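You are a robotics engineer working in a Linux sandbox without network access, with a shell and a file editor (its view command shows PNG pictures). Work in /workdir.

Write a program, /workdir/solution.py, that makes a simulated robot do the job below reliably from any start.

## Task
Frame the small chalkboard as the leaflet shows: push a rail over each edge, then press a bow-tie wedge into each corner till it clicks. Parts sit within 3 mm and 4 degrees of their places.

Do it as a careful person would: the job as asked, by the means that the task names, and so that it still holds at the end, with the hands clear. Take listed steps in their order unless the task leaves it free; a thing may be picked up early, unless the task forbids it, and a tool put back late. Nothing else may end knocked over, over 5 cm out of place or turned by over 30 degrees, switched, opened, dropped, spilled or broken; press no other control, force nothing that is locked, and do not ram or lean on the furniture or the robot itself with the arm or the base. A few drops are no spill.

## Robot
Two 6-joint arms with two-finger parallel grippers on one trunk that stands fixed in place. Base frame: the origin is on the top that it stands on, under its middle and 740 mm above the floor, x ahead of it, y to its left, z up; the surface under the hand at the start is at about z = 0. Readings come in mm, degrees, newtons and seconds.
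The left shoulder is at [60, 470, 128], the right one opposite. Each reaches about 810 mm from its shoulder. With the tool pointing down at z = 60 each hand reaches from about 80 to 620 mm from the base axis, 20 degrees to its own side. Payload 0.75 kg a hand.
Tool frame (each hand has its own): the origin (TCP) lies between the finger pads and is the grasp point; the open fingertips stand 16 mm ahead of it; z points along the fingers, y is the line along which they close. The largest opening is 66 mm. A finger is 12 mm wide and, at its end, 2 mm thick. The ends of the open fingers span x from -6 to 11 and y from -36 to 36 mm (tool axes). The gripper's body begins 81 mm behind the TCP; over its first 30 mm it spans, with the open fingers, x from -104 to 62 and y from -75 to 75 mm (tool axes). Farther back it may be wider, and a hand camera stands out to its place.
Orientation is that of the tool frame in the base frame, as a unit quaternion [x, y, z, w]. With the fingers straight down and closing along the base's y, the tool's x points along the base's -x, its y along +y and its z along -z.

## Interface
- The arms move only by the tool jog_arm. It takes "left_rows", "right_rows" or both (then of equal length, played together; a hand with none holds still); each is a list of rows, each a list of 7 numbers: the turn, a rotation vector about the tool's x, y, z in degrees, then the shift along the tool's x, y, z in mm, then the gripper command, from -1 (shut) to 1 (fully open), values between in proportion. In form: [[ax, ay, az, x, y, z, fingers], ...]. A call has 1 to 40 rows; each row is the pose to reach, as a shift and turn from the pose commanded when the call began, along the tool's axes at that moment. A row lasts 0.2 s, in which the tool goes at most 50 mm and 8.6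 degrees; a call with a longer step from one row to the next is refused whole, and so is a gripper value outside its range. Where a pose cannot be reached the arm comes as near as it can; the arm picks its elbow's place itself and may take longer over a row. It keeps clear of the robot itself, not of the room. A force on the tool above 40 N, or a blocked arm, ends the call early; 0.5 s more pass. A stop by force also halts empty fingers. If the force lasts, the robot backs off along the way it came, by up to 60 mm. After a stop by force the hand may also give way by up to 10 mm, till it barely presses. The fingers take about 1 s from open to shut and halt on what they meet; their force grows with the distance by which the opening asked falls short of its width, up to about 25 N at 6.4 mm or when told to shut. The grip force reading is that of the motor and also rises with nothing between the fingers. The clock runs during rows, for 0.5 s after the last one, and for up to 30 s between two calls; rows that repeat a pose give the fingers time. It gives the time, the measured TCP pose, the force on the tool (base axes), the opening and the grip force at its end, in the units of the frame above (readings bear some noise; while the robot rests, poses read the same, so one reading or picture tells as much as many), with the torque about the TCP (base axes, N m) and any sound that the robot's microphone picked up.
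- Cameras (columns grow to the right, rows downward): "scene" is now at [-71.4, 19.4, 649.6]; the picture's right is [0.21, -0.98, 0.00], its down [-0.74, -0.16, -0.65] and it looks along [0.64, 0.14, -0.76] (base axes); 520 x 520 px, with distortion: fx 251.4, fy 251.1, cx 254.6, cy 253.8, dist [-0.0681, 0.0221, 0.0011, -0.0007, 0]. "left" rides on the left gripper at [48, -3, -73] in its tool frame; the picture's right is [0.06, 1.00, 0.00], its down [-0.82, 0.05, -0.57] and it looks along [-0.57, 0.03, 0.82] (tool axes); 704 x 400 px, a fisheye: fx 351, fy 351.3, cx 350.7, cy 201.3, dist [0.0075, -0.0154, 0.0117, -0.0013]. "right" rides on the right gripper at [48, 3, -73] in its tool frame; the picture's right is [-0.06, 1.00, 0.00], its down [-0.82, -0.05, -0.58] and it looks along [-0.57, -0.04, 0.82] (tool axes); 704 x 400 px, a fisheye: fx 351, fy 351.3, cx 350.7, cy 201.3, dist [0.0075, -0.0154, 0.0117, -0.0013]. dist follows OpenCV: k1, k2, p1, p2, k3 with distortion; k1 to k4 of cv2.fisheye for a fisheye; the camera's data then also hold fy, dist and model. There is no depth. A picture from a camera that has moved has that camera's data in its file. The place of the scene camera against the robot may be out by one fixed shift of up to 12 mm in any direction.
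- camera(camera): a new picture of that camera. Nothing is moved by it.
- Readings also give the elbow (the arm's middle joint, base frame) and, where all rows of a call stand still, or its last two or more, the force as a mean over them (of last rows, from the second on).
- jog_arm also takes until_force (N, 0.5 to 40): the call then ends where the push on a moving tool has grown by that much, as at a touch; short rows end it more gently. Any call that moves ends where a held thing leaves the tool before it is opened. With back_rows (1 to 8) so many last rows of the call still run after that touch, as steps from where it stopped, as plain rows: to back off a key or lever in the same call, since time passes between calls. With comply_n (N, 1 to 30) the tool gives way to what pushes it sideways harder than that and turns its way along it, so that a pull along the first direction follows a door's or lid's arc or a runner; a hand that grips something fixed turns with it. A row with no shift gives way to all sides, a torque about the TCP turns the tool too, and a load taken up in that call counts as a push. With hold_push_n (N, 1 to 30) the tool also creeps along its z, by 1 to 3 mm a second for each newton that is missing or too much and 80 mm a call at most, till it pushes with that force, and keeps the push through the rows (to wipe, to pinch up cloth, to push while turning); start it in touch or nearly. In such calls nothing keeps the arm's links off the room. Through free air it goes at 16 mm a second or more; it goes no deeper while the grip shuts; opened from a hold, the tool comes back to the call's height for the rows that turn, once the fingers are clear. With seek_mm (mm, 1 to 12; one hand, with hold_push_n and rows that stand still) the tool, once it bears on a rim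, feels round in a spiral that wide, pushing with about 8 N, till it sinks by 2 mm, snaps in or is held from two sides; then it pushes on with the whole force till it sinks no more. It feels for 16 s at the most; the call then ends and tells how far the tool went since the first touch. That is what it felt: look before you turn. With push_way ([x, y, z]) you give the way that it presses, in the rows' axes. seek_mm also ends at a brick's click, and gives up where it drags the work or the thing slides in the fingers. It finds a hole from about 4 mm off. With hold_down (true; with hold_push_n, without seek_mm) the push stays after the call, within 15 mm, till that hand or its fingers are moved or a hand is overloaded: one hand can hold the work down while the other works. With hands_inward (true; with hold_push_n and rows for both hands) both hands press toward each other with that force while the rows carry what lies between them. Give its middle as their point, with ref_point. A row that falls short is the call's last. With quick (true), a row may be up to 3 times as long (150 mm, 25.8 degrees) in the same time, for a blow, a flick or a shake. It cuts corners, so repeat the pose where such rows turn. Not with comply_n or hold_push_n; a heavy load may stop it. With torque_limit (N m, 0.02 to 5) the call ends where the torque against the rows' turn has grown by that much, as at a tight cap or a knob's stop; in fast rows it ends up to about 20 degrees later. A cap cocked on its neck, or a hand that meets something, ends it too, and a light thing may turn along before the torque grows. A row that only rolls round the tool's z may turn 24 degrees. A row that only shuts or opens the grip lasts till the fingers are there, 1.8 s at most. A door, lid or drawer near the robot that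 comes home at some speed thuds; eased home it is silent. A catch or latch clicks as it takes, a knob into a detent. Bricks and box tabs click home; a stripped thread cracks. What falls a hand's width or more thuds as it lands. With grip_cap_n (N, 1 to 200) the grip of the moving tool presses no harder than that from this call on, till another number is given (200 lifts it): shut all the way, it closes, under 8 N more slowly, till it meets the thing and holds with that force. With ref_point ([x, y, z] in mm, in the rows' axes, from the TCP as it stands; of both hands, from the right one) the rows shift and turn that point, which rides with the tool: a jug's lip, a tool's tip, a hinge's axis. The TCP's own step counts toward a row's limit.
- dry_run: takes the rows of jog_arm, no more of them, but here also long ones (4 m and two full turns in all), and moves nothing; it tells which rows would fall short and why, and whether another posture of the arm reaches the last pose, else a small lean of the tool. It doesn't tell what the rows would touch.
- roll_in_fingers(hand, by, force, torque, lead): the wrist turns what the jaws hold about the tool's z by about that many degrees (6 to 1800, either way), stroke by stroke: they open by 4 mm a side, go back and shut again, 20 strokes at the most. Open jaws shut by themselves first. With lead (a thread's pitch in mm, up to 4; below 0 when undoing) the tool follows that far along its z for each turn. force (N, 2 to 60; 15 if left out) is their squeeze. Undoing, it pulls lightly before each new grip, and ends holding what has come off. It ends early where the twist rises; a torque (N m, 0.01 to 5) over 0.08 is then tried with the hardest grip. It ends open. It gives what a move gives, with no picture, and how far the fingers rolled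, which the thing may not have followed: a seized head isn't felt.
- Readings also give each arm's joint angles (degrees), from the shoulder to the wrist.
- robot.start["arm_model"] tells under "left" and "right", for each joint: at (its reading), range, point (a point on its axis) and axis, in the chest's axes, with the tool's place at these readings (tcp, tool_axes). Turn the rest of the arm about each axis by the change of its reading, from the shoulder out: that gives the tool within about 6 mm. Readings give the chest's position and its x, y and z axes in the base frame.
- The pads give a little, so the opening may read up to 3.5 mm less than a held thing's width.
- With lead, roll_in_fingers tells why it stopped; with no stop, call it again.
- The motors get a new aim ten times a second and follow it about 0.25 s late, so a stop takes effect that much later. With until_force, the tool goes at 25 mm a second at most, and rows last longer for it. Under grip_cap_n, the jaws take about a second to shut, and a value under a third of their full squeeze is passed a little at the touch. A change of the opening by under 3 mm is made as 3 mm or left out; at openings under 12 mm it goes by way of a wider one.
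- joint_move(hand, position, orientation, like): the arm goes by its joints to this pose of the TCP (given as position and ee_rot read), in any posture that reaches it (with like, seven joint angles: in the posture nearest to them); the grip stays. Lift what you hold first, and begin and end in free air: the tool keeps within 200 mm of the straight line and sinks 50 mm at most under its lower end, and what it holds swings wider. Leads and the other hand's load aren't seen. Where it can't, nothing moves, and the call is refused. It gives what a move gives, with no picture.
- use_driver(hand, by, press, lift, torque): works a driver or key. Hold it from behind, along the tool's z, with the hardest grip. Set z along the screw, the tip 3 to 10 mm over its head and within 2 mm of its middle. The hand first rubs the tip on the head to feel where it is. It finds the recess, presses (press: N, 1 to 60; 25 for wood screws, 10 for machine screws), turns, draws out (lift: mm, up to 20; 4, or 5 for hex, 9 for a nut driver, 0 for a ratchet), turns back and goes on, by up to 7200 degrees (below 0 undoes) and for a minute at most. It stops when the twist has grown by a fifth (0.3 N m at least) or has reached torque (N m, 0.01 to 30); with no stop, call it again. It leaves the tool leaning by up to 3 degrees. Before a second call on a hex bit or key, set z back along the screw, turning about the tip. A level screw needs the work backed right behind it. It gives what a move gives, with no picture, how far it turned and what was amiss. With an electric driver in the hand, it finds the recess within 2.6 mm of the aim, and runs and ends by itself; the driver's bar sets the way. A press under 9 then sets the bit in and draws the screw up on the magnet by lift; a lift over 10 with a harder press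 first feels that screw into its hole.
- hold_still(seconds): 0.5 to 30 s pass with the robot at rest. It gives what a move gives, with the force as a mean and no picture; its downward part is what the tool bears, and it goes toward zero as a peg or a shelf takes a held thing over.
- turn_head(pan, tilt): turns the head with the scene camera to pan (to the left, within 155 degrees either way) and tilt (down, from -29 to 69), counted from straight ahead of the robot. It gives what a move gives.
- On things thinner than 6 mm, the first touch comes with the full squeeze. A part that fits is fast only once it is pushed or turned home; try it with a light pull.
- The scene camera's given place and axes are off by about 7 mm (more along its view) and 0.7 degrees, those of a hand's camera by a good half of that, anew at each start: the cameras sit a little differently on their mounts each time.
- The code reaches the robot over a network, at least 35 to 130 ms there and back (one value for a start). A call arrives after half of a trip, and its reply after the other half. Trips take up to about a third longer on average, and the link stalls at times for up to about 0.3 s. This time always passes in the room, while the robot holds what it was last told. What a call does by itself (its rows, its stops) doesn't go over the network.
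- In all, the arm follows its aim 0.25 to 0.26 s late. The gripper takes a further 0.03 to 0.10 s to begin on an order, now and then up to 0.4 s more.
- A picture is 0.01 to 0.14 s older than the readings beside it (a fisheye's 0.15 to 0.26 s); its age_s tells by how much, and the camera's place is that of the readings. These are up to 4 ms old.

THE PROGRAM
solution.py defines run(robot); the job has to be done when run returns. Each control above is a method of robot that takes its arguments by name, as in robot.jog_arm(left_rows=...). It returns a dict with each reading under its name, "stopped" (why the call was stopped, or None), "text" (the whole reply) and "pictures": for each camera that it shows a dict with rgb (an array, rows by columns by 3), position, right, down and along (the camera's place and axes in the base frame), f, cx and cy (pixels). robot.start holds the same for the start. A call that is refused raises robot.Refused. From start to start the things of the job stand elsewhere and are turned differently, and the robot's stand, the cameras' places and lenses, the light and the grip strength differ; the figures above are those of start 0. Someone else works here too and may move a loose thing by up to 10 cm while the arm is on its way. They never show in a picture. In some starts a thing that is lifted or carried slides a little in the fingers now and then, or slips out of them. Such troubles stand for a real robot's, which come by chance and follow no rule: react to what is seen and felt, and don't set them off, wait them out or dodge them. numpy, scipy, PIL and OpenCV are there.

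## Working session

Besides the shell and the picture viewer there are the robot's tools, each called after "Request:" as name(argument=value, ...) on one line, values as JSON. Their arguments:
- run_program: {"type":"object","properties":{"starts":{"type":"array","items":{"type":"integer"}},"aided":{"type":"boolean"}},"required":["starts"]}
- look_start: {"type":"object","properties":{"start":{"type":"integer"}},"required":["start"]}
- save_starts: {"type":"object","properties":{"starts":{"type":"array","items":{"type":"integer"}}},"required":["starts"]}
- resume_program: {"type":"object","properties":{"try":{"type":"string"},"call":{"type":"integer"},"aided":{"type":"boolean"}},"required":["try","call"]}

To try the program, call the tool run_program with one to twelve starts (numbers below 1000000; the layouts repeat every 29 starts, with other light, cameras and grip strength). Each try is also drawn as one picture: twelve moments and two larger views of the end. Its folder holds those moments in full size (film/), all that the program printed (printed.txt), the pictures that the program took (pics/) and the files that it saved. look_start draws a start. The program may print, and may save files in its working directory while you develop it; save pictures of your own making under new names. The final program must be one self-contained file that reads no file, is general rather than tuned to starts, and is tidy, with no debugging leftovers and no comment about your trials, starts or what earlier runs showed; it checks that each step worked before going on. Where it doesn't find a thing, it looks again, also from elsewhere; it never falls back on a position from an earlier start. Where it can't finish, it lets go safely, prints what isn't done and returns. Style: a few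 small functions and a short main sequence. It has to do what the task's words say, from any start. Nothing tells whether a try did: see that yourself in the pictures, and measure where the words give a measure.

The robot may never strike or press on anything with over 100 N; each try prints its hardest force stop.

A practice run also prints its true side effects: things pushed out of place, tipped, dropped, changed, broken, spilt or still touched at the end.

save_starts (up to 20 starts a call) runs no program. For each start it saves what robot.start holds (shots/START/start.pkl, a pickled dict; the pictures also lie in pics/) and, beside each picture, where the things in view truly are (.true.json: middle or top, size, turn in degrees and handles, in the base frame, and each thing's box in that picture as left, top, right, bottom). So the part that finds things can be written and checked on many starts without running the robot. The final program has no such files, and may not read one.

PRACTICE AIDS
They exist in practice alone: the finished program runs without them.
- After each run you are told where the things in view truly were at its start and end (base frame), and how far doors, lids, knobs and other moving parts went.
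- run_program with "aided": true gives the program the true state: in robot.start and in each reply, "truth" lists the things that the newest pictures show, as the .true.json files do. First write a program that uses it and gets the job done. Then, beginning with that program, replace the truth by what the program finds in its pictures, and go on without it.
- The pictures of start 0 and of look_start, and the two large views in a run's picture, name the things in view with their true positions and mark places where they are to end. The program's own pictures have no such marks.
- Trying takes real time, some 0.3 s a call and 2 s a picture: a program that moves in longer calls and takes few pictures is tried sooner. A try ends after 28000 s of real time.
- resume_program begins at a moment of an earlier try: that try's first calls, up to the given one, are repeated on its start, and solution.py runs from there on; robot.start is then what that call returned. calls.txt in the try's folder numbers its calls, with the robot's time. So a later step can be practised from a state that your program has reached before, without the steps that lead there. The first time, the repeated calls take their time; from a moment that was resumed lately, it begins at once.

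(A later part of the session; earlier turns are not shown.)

View /workdir/dev/sc0.png

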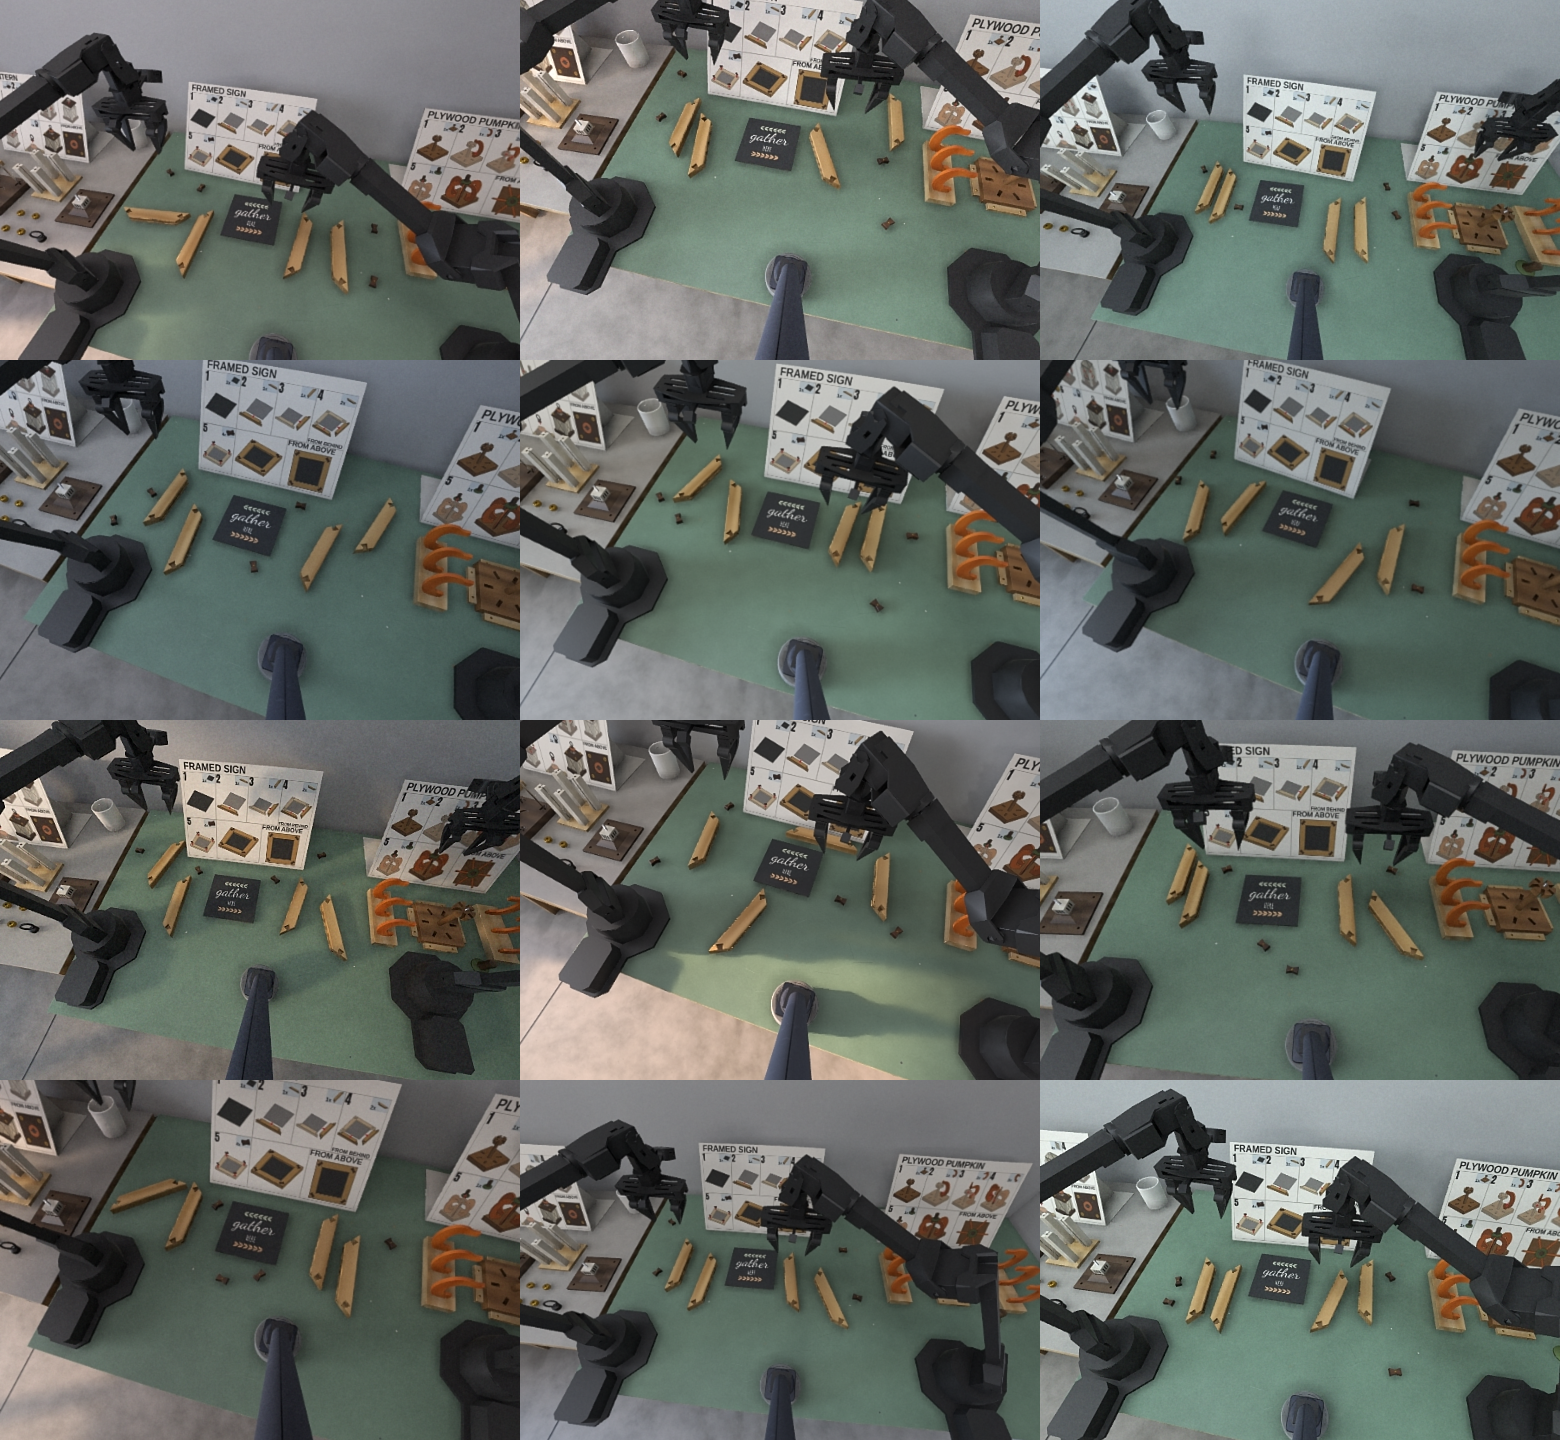

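Request:
look_start(start=2)

```text
time_s: 0.0
left_position: [331.2, 326.2, 313.4]
left_ee_rot: [0.001, 1.0, 0.003, -0.003]
left_ft_force: [-0.1, 0.3, -0.6]
left_moment: [-0.04, -0.04, 0.03]
left_gripper_width: 65.9
left_finger_force: 0.2
left_joint angles: [28.0, -7.6, 0.0, 82.2, -0.1, 105.8, 27.8]
left_elbow: [77.0, 461.0, 432.7]
right_position: [395.8, -470.6, 204.7]
right_ee_rot: [0.003, 1.0, 0.0, -0.004]
right_ft_force: [0.2, 0.4, 0.5]
right_moment: [0.01, 0.0, 0.0]
right_gripper_width: 65.9
right_finger_force: 0.1
right_joint angles: [-0.1, -3.9, 0.0, 99.0, 0.0, 85.4, 0.1]
right_elbow: [98.8, -470.0, 431.1]
chest position: [0.0, 0.0, 128.0]
chest axes: [[1.0, 0.0, 0.0], [0.0, 1.0, 0.0], [0.0, 0.0, 1.0]]
head pan, tilt: [8.5, 58.1]
pictures: runs/003_start2/pics/000_scene.png, runs/003_start2/pics/000_right.png, runs/003_start2/pics/000_left.png
```

```bash
cd /workdir; python3 -c "
import pickle,numpy as np,cv2
for s in (3,5,9):
    p=pickle.load(open(f'shots/{s}/start.pkl','rb'))['pictures']
    cv2.imwrite(f'dev/l{s}.png',cv2.resize(p['scene']['rgb'][20:220,180:400,::-1],None,fx=6,fy=6,interpolation=cv2.INTER_CUBIC))
"
```

```text
(no output)
```

View /workdir/dev/l3.png

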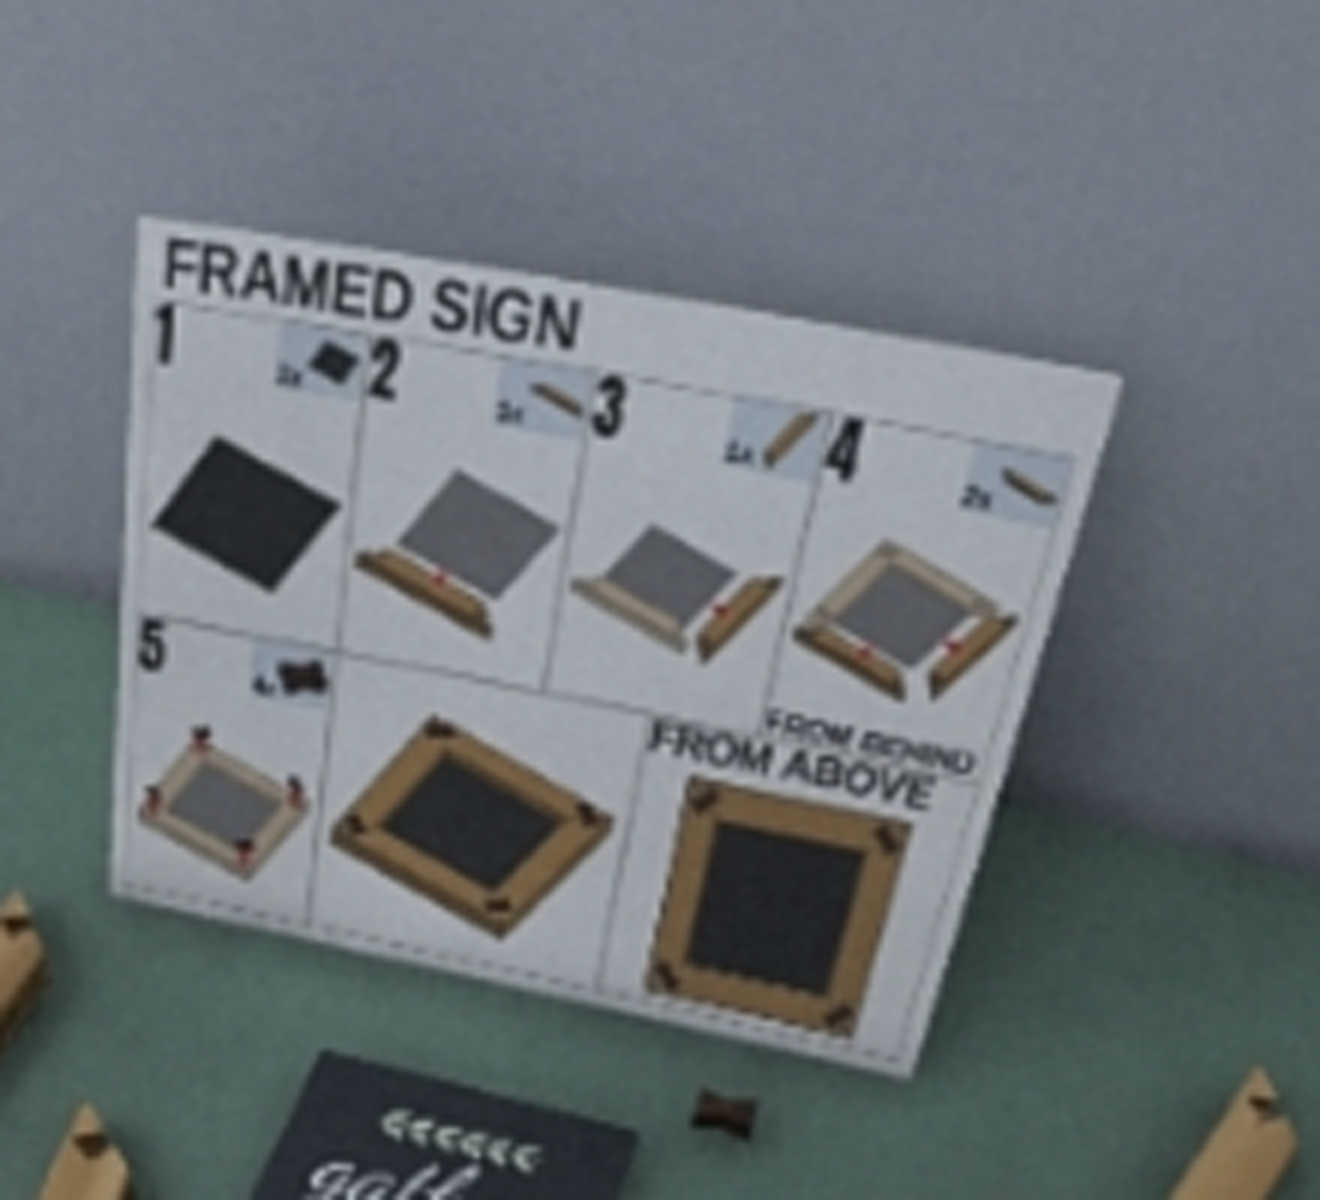

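```bash
cd /workdir; cat > dev/base.py <<'E'
import numpy as np, cv2, pickle, time
from scipy.spatial.transform import Rotation as Rot

DOWN = np.diag([-1.0, 1.0, -1.0])
def rz(d): return Rot.from_euler('z', d, degrees=True).as_matrix()
def ry(d): return Rot.from_euler('y', d, degrees=True).as_matrix()
def rx(d): return Rot.from_euler('x', d, degrees=True).as_matrix()
def rv(R): return Rot.from_matrix(R).as_rotvec(degrees=True)
def mat(v): return Rot.from_rotvec(v, degrees=True).as_matrix()
LOG=[]
class Arm:
    def __init__(s, robot, name):
        s.robot=robot; s.name=name; s.grip=1.0
        s.read(robot.start)
        s.cp=s.p.copy(); s.cR=s.R.copy()
    def read(s, r):
        s.r=r
        s.p=np.array(r[s.name+'_position'],float)
        s.R=Rot.from_quat(r[s.name+'_ee_rot']).as_matrix()
        s.f=np.array(r[s.name+'_ft_force'],float)
        s.w=r[s.name+'_gripper_width']
    def rows(s,p,R,step=35,ang=7,hold=0,grip=None):
        if grip is not None: s.grip=grip
        d=s.cR.T@(np.array(p,float)-s.cp); a=rv(s.cR.T@R)
        n=int(max(1,np.ceil(np.linalg.norm(d)/step),np.ceil(np.linalg.norm(a)/ang)))
        return [[*map(float,a*k/n),*map(float,d*k/n),s.grip] for k in list(range(1,n+1))+[n]*hold]
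    def go(s,p=None,R=None,step=35,ang=7,hold=0,grip=None,show=False,**kw):
        p=s.cp if p is None else np.array(p,float); R=s.cR if R is None else R
        r=s.robot.jog_arm(**{s.name+'_rows':s.rows(p,R,step,ang,hold,grip)},**kw)
        s.read(r); s.cp=p.copy(); s.cR=R.copy()
        print(s.name,'cmd',p.round(1),'err',(s.p-p).round(1),'rot',rv(s.R@R.T).round(1),'f',s.f,'w',s.w,'stop',r['stopped'],'t',r['time_s'], list(r.get('pictures',{})))
        if show: print(r['text'])
        return r
    def pic(s,tag=''):
        r=s.robot.camera(camera=s.name)
        LOG.append((tag,s.name,r,s.r))
        return r
def dump():
    pickle.dump(LOG,open('log.pkl','wb'))
E
cat > dev/e1.py <<'E'
def run(robot):
    L=Arm(robot,'left'); R=Arm(robot,'right')
    print(robot.start.keys())
    r=L.go([260,200,250],ry(-25)@DOWN,show=True); print(r.keys())
    r=L.pic(); print(r.keys(), r['text'])
    L.go([300,130,200],ry(-30)@DOWN); L.pic()
    L.go([300,20,200],ry(-30)@DOWN); L.pic()
    L.go([260,125,160],DOWN); L.pic()
    L.go([222,251,120],DOWN); L.pic()
    L.go([222,251,50],DOWN); L.pic()
    L.go([222,251,28],rz(90)@DOWN); L.pic()
    L.go([200,300,50],rz(90)@DOWN); L.pic()
    L.go([260,280,50],rz(90)@DOWN); L.pic()
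    L.go([260,240,50],rz(-90)@DOWN); L.pic()
    L.go([170,310,45],rz(0)@DOWN); L.pic()
    L.go([160,125,50],ry(-25)@DOWN); L.pic()
    L.go([160,125,30],ry(-45)@DOWN); L.pic()
    L.go([200,125,150],DOWN); L.pic()
    dump()
E
cat dev/base.py dev/e1.py > solution.py
```

```text
(no output)
```

Request:
run_program(starts=[2], aided=true)

```text
start 2: the program ran to its end; ended at 29 s after 28 calls; force stops 0; side effects: none; picture: runs/004_start2/film.png
truly, at the start (base frame, mm): grooved frame rail middle [286.0, 368.0, 11.0], turned 180.0 degrees; grooved frame rail middle [194.0, -61.0, 11.0], turned -3.0 degrees; grooved frame rail middle [208.0, -151.0, 11.0], turned 1.0 degrees; grooved frame rail middle [260.0, 310.0, 11.0], turned 180.0 degrees; bow-tie wedge middle [358.0, 429.0, 7.0], turned -5.0 degrees; bow-tie wedge middle [222.0, 251.0, 7.0], turned -136.0 degrees; bow-tie wedge middle [270.0, -272.0, 7.0], turned -18.0 degrees; bow-tie wedge middle [381.0, -248.0, 7.0], turned 147.0 degrees; pumpkin leaflet middle [519.0, -535.0, 133.0], turned -90.0 degrees; pumpkin rib middle [330.0, -349.0, 67.0], turned 90.0 degrees; pumpkin rib middle [265.0, -349.0, 67.0], turned 90.0 degrees; slotted oak stand middle [265.0, -535.0, 64.0], turned -90.0 degrees; pumpkin rib middle [200.0, -349.0, 67.0], turned 90.0 degrees; small lettered chalkboard middle [260.0, 125.0, 8.0], turned -90.0 degrees; frame leaflet middle [498.0, 75.0, 133.0], turned -95.0 degrees
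truly, at the end (base frame, mm): grooved frame rail middle [286.0, 368.0, 11.0], turned 180.0 degrees; grooved frame rail middle [194.0, -61.0, 11.0], turned -3.0 degrees; grooved frame rail middle [208.0, -151.0, 11.0], turned 1.0 degrees; grooved frame rail middle [260.0, 310.0, 11.0], turned 180.0 degrees; bow-tie wedge middle [358.0, 429.0, 7.0], turned -5.0 degrees; bow-tie wedge middle [222.0, 251.0, 7.0], turned -136.0 degrees; bow-tie wedge middle [270.0, -272.0, 7.0], turned -18.0 degrees; bow-tie wedge middle [381.0, -248.0, 7.0], turned 147.0 degrees; small lettered chalkboard middle [260.0, 125.0, 8.0], turned -90.0 degrees; pumpkin leaflet middle [519.0, -535.0, 133.0], turned -90.0 degrees; pumpkin rib middle [330.0, -349.0, 67.0], turned 90.0 degrees; pumpkin rib middle [265.0, -349.0, 67.0], turned 90.0 degrees; slotted oak stand middle [265.0, -535.0, 64.0], turned -90.0 degrees; pumpkin rib middle [200.0, -349.0, 67.0], turned 90.0 degrees; frame leaflet middle [498.0, 75.0, 133.0], turned -95.0 degrees
.9, 479.0, 434.2]
right_position: [395.8, -470.6, 204.7]
right_ee_rot: [0.003, 1.0, 0.001, -0.004]
right_ft_force: [0.1, -0.4, 0.4]
right_moment: [-0.03, 0.09, -0.04]
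right_gripper_width: 65.9
right_finger_force: 0.0
right_joint angles: [-0.1, -3.9, 0.0, 99.0, 0.1, 85.4, 0.1]
right_elbow: [98.8, -470.0, 431.1]
left joints allow a turn about the tool's z of: [240.0, -100.0]
chest position: [0.0, 0.0, 128.0]
chest axes: [[1.0, 0.0, 0.0], [0.0, 1.0, 0.0], [0.0, 0.0, 1.0]]
head pan, tilt: [8.5, 58.1]
dict_keys(['stopped', 'text', 'time_s', 'left_position', 'left_ee_rot', 'left_ft_force', 'left_moment', 'left_gripper_width', 'left_finger_force', 'left_joint angles', 'left_elbow', 'right_position', 'right_ee_rot', 'right_ft_force', 'right_moment', 'right_gripper_width', 'right_finger_force', 'right_joint angles', 'right_elbow', "left joints allow a turn about the tool's z of", 'chest position', 'chest axes', 'head pan, tilt', 'truth', 'pictures'])
dict_keys(['stopped', 'text', 'taken', 'truth', 'pictures']) taken
left cmd [300. 130. 200.] err [-2.2  5.   0.1] rot [ 0.6 -0.  -0.1] f [-1.8  5.5 -2. ] w 65.9 stop None t 2.9 []
left cmd [300.  20. 200.] err [-0.1  2.6  0.9] rot [ 0.2 -0.4  0.1] f [-1.4  7.3 -3. ] w 65.9 stop None t 4.5 []
left cmd [260. 125. 160.] err [ 2.1 -1.8 -8.9] rot [ 1.4 -0.2  0.2] f [ 3.3 -5.3 -0.1] w 65.9 stop None t 6.2 []
left cmd [222. 251. 120.] err [ 3.5 -2.3 -3. ] rot [ 0.9  0.3 -0.2] f [ 2.9 -4.   0. ] w 65.9 stop None t 7.8 []
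left cmd [222. 251.  50.] err [ 2.7 -0.5  7.5] rot [-0.5 -0.7 -0.3] f [ 0.3 -0.3  2.1] w 65.9 stop None t 8.9 []
left cmd [222. 251.  28.] err [ 3.2 -1.9  3.9] rot [-0.3 -0.6 -0.6] f [ 0.1 -0.9  3.5] w 65.9 stop None t 12.3 []
left cmd [200. 300.  50.] err [ 2.7 -3.9 -4.9] rot [ 0.5 -0.  -0.2] f [ 2.9 -4.9 -2.4] w 65.9 stop None t 13.4 []
left cmd [260. 280.  50.] err [-1.5  0.2  1.2] rot [-0.  -0.5 -0.3] f [-2.3  2.3  0.2] w 65.9 stop None t 14.5 []
left cmd [260. 240.  50.] err [0.  1.8 2.5] rot [-0.2 -0.4  0.5] f [-3.2  4.1 -1.1] w 65.9 stop None t 20.5 []
left cmd [170. 310.  45.] err [ 2.7 -0.3 -1.9] rot [ 0.3  0.  -0.3] f [ 3.4 -4.  -1.9] w 65.9 stop None t 23.8 []
left cmd [160. 125.  50.] err [ 1.9  4.3 -0.2] rot [-0.  -0.4  0.1] f [-0.6  4.6  0.5] w 65.9 stop None t 25.8 []
left cmd [160. 125.  30.] err [ 1.3 -1.6  3.2] rot [-0.8 -0.   0.2] f [ 0.8 -0.7  2.1] w 65.9 stop None t 27.1 []
left cmd [200. 125. 150.] err [  0.4   1.3 -10.7] rot [ 1.6 -0.3 -0.1] f [-0.4  0.  -3.3] w 65.9 stop None t 29.3 []
```

```bash
cd /workdir; ls -R runs/004_start2 | head -90; cat runs/004_start2/calls.txt | cut -c1-200 | head -8; head -c 1500 runs/004_start2/printed.txt
cat > dev/mont.py <<'E'
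import sys,cv2,numpy as np
def mont(ims,out,cols=2,scale=1.0):
    ims=[cv2.resize(i,None,fx=scale,fy=scale,interpolation=cv2.INTER_CUBIC if scale>1 else cv2.INTER_AREA) for i in ims]
    h=max(i.shape[0] for i in ims); w=max(i.shape[1] for i in ims)
    ims=[np.pad(i,((0,h-i.shape[0]),(0,w-i.shape[1]),(0,0))) for i in ims]
    while len(ims)%cols: ims.append(np.zeros_like(ims[0]))
    cv2.imwrite(out,np.vstack([np.hstack(ims[k:k+cols]) for k in range(0,len(ims),cols)]))
if __name__=='__main__':
    out,cols,scale=sys.argv[1],int(sys.argv[2]),float(sys.argv[3])
    ims=[]
    for f in sys.argv[4:]:
        i=cv2.imread(f); cv2.putText(i,f.split('/')[-1][:-4],(5,15),0,0.5,(0,255,255),1); ims.append(i)
    mont(ims,out,cols,scale)
E
```

```text
runs/004_start2:
calls.txt
film
film.png
log.pkl
pics
printed.txt
solution.py

runs/004_start2/film:
00_0s.png
01_0s.png
02_6s.png
03_6s.png
04_12s.png
05_12s.png
06_20s.png
07_20s.png
08_26s.png
09_26s.png
10_29s.png
11_29s.png

runs/004_start2/pics:
000_left.json
000_left.png
000_right.json
000_right.png
000_scene.json
000_scene.png
002_left.json
002_left.png
004_left.json
004_left.png
006_left.json
006_left.png
009_left.json
009_left.png
011_left.json
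011_left.png
013_left.json
013_left.png
016_left.json
016_left.png
018_left.json
018_left.png
020_left.json
020_left.png
023_left.json
023_left.png
025_left.json
025_left.png
028_left.json
028_left.png
030_left.json
030_left.png
032_left.json
032_left.png
1 1.6 s jog_arm
2 1.7 s camera
3 2.9 s jog_arm
4 3.0 s camera
5 4.5 s jog_arm
6 4.6 s camera
7 6.2 s jog_arm
8 6.3 s camera
dict_keys(['stopped', 'text', 'time_s', 'left_position', 'left_ee_rot', 'left_ft_force', 'left_moment', 'left_gripper_width', 'left_finger_force', 'left_joint angles', 'left_elbow', 'right_position', 'right_ee_rot', 'right_ft_force', 'right_moment', 'right_gripper_width', 'right_finger_force', 'right_joint angles', 'right_elbow', 'chest position', 'chest axes', 'head pan, tilt', 'truth', 'pictures', 'arm_model'])
left cmd [260. 200. 250.] err [1.1 2.2 4. ] rot [-0.6 -0.1  0.1] f [ 0.7 -0.6  2.7] w 65.9 stop None t 1.6 []
time_s: 1.6
left_position: [261.1, 202.2, 254.0]
left_ee_rot: [-0.002, 0.976, -0.005, 0.217]
left_ft_force: [0.7, -0.6, 2.7]
left_moment: [0.12, 0.09, 0.08]
left_gripper_width: 65.9
left_finger_force: 0.1
left_joint angles: [66.4, -13.0, 0.0, 102.8, -23.0, 79.9, 68.5]
left_elbow: [55.9, 479.0, 434.2]
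right_position: [395.8, -470.6, 204.7]
right_ee_rot: [0.003, 1.0, 0.001, -0.004]
right_ft_force: [0.1, -0.4, 0.4]
right_moment: [-0.03, 0.09, -0.04]
right_gripper_width: 65.9
right_finger_force: 0.0
right_joint angles: [-0.1, -3.9, 0.0, 99.0, 0.1, 85.4, 0.1]
right_elbow: [98.8, -470.0, 431.1]
left joints allow a turn about the tool's z of: [240.0, -100.0]
chest position: [0.0, 0.0, 128.0]
chest axes: [[1.0, 0.0, 0.0], [0.0, 1.0, 0.0], [0.0, 0.0, 1.0]]
head pan, tilt: [8.5, 58.1]
dict_keys(['stopped', 'text', 'time_s', 'left_position', 'left_ee_rot', 'left_ft_force', 'left_moment', 'left_gripper_width', 'left_finger_force', 'left_joint angles', 'left_elbow', 'righ
```

```bash
cd /workdir; P=runs/004_start2/pics; python3 dev/mont.py dev/m1.png 2 1.2 $P/00[2469]_left.png $P/01[13]_left.png;  python3 dev/mont.py dev/m2.png 2 1.2 $P/01[68]_left.png $P/02*_left.png $P/03*_left.png
```

```text
(no output)
```

View /workdir/dev/m1.png

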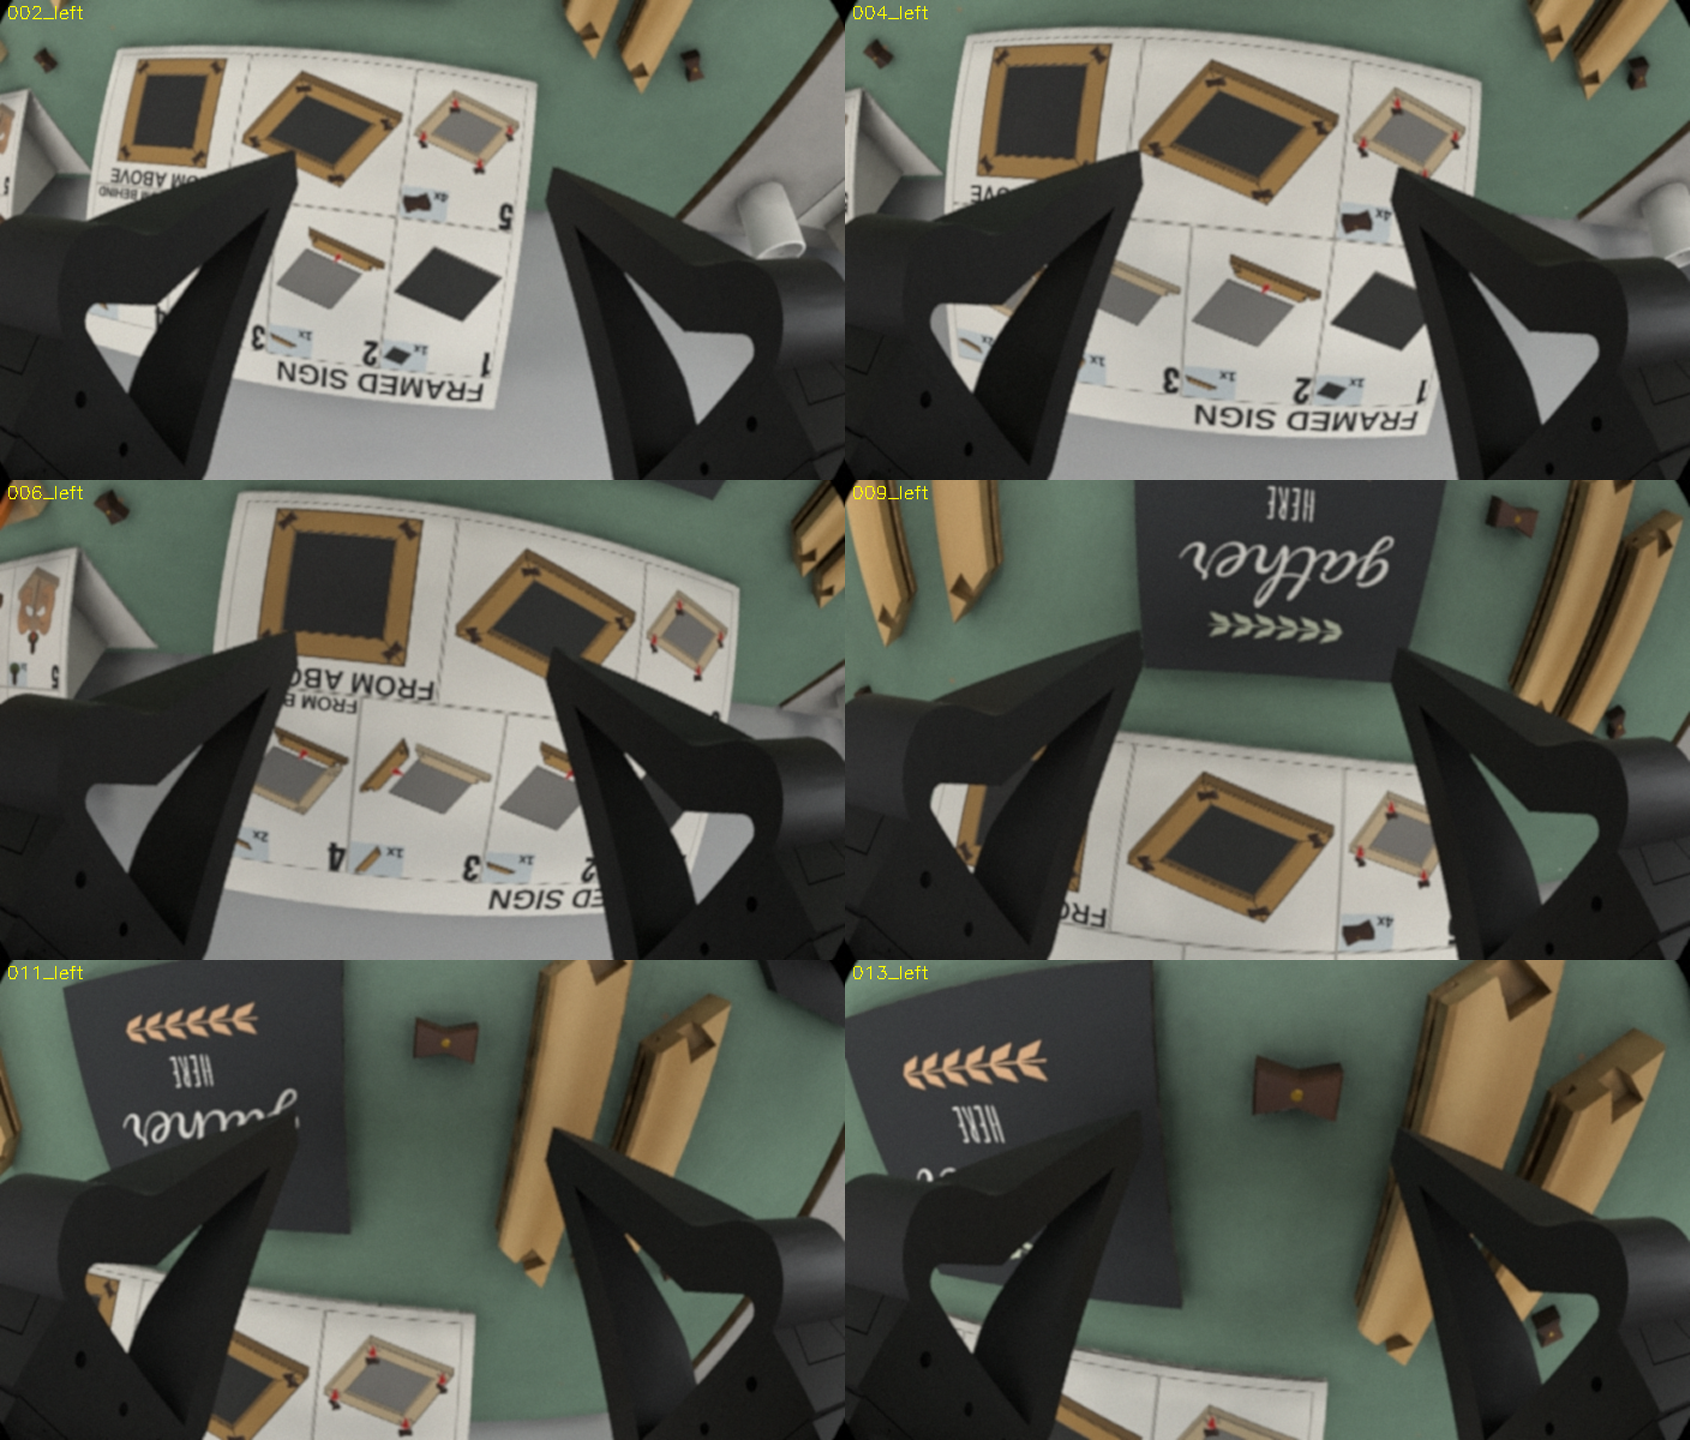

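View /workdir/dev/m2.png

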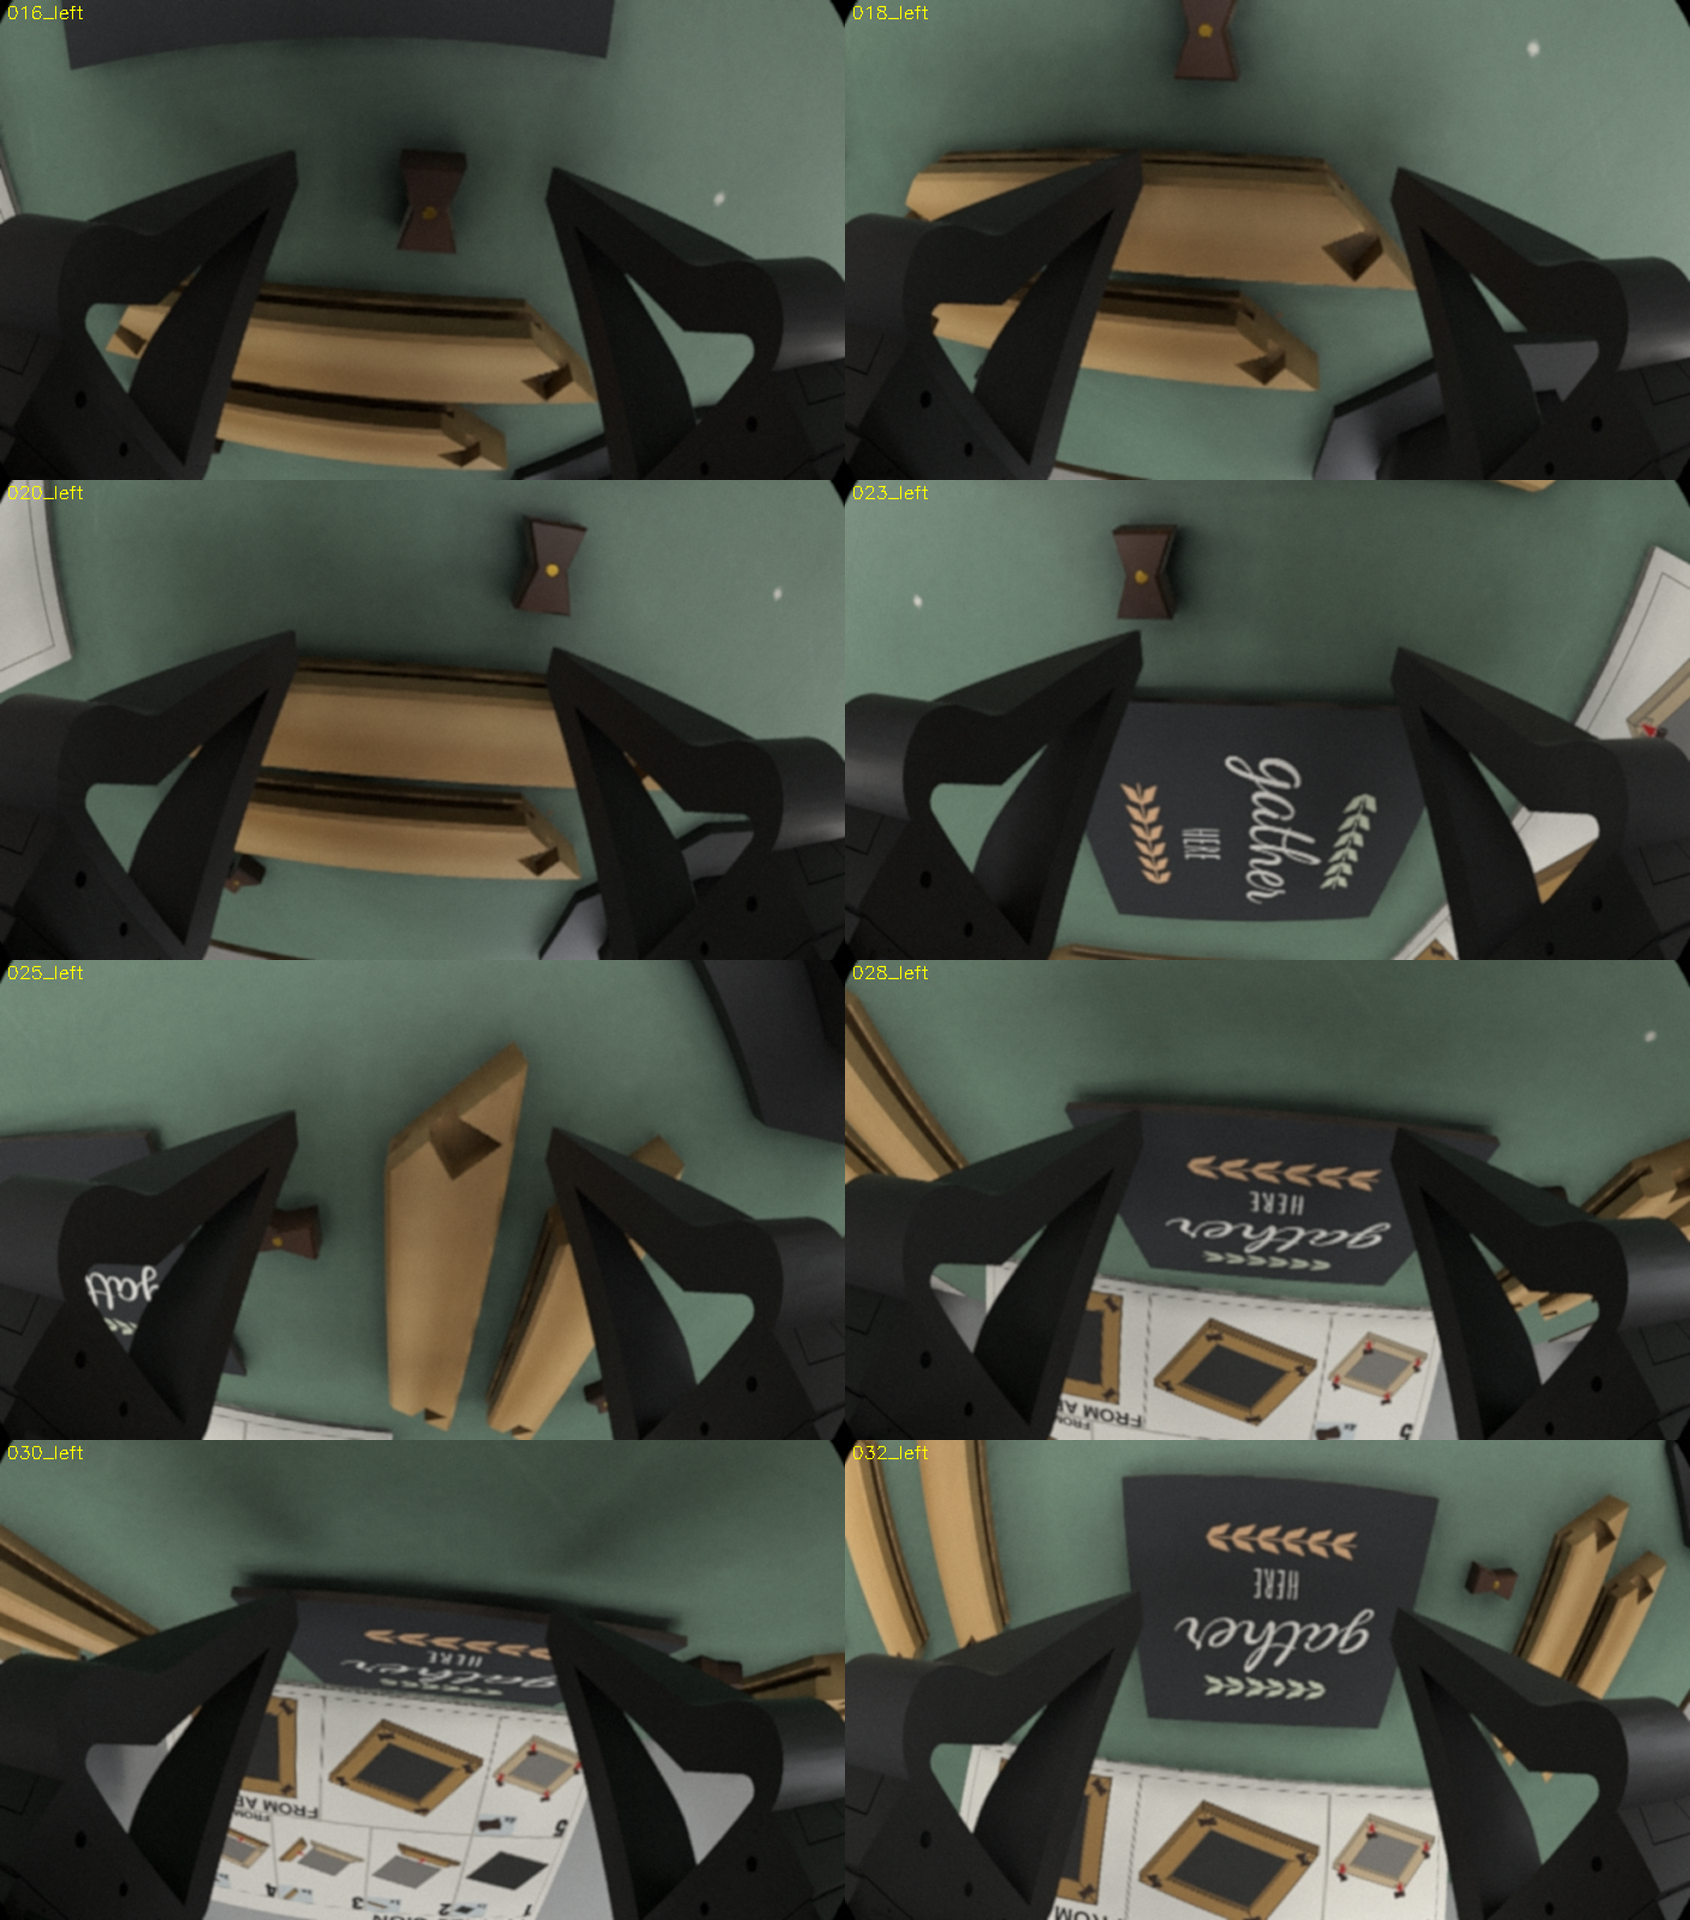

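```bash
cd /workdir; python3 -c "
import pickle,numpy as np,cv2,sys
sys.path.insert(0,'dev')
from mont import mont
ims=[pickle.load(open(f'shots/{s}/start.pkl','rb'))['pictures']['scene']['rgb'][110:360,60:460,::-1].copy() for s in range(12,29)]
for k,i in enumerate(ims): cv2.putText(i,str(k+12),(5,20),0,0.7,(0,255,255),2)
mont(ims,'dev/m1.png',4,1.0)
"
```

```text
(no output)
```

View /workdir/dev/m1.png

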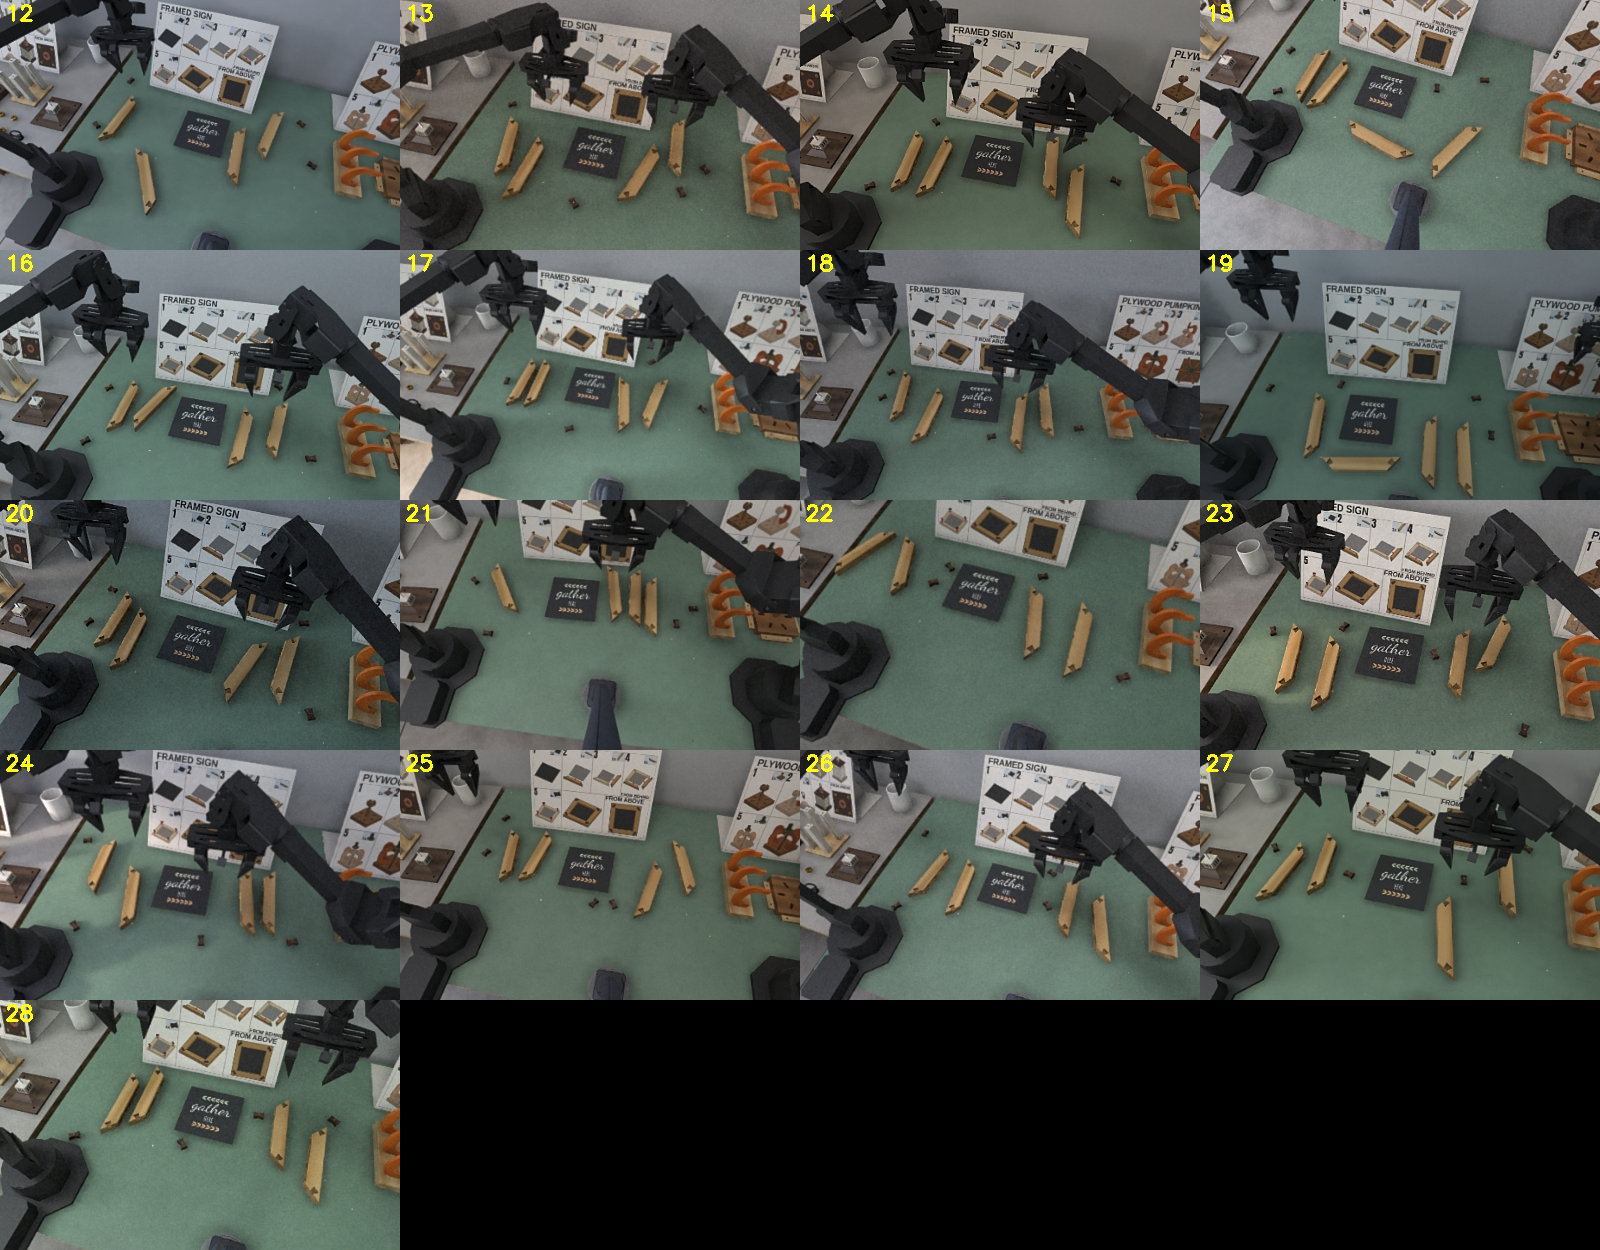

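```bash
cd /workdir; cat > dev/vis0.py <<'E'
import numpy as np, cv2, pickle, json
from scipy.spatial.transform import Rotation as Rot
from scipy.optimize import least_squares
from base import *
class Cam:
    def __init__(s,pic):
        s.rgb=pic.get('rgb'); s.p=np.array(pic['position'],float)
        s.R=Rot.from_matrix(np.array([pic['right'],pic['down'],pic['along']],float).T).as_matrix()
        s.f=np.array([pic['f'],pic['fy']]); s.c=np.array([pic['cx'],pic['cy']]); s.k=np.array(pic['dist']); s.fish=pic['model']=='fisheye'
    def pc(s,X):
        k=s.k
        if s.fish:
            r=np.hypot(X[...,0],X[...,1])+1e-9; t=np.arctan2(r,X[...,2]); t2=t*t
            u=X[...,:2]*(t*(1+t2*(k[0]+t2*(k[1]+t2*(k[2]+t2*k[3]))))/r)[...,None]
        else:
            x,y=X[...,0]/X[...,2],X[...,1]/X[...,2]; r2=x*x+y*y; g=1+r2*(k[0]+r2*(k[1]+r2*k[4]))
            u=np.stack([x*g+2*k[2]*x*y+k[3]*(r2+2*x*x),y*g+k[2]*(r2+2*y*y)+2*k[3]*x*y],-1)
        return u*s.f+s.c
    def px(s,P): return s.pc((np.asarray(P,float)-s.p)@s.R)
    def ray(s,uv):
        uv=np.asarray(uv,float).reshape(-1,1,2); K=np.array([[s.f[0],0,s.c[0]],[0,s.f[1],s.c[1]],[0,0,1]])
        u=(cv2.fisheye.undistortPoints(uv,K,s.k) if s.fish else cv2.undistortPoints(uv,K,s.k)).reshape(-1,2)
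        return np.c_[u,np.ones(len(u))]@s.R.T
    def on(s,uv,z):
        d=s.ray(uv); return s.p+d*((z-s.p[2])/d[:,2])[:,None]
def poly(P,n=12):
    P=np.array(P,float); return np.vstack([np.linspace(P[i],P[(i+1)%len(P)],n,endpoint=False) for i in range(len(P))])
def draw(im,cam,P,col=(0,255,0),sc=1):
    u=cam.px(poly(P)); cv2.polylines(im,[np.int32(((u+.5)*sc-.5)*16)],True,col,1,cv2.LINE_AA,4)
BOARD=np.array([[-80,-80,10],[80,-80,10],[80,80,10],[-80,80,10.]])
RAIL=np.array([[-110,-18,22],[110,-18,22],[74,18,22],[-74,18,22.]])
def place(M,c,yaw): return M@rz(yaw).T+[c[0],c[1],0]
E
cat > dev/t1.py <<'E'
from vis0 import *
from mont import mont
L=pickle.load(open('../runs/004_start2/log.pkl','rb'))
ims=[]
for tag,n,r,rd in L[3:]:
    c=Cam(r['pictures'][n]); im=c.rgb[...,::-1].copy()
    for t in r['truth']:
        if 'rail' in t['name']: draw(im,c,place(RAIL,t['centre'],t['yaw']))
        if 'chalk' in t['name']: draw(im,c,place(BOARD,t['centre'],t['yaw']))
        if 'wedge' in t['name']: draw(im,c,place(np.array([[-14,-9,14],[14,-9,14],[14,9,14],[-14,9,14.]]),t['centre'],t['yaw']+45))
    ims.append(im)
mont([ims[i] for i in (0,1,2,3,4,6,7,10)],'m1.png',2,1)
print(L[3][2]['truth'][0])
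E
cd dev; python3 t1.py
```

```text
{'name': 'grooved frame rail', 'centre': [286.0, 368.0, 11.0], 'size': [220.0, 36.0, 22.0], 'yaw': 180.0, 'tilt': 0, 'foot_top_z': [0.0, 22.0]}
```

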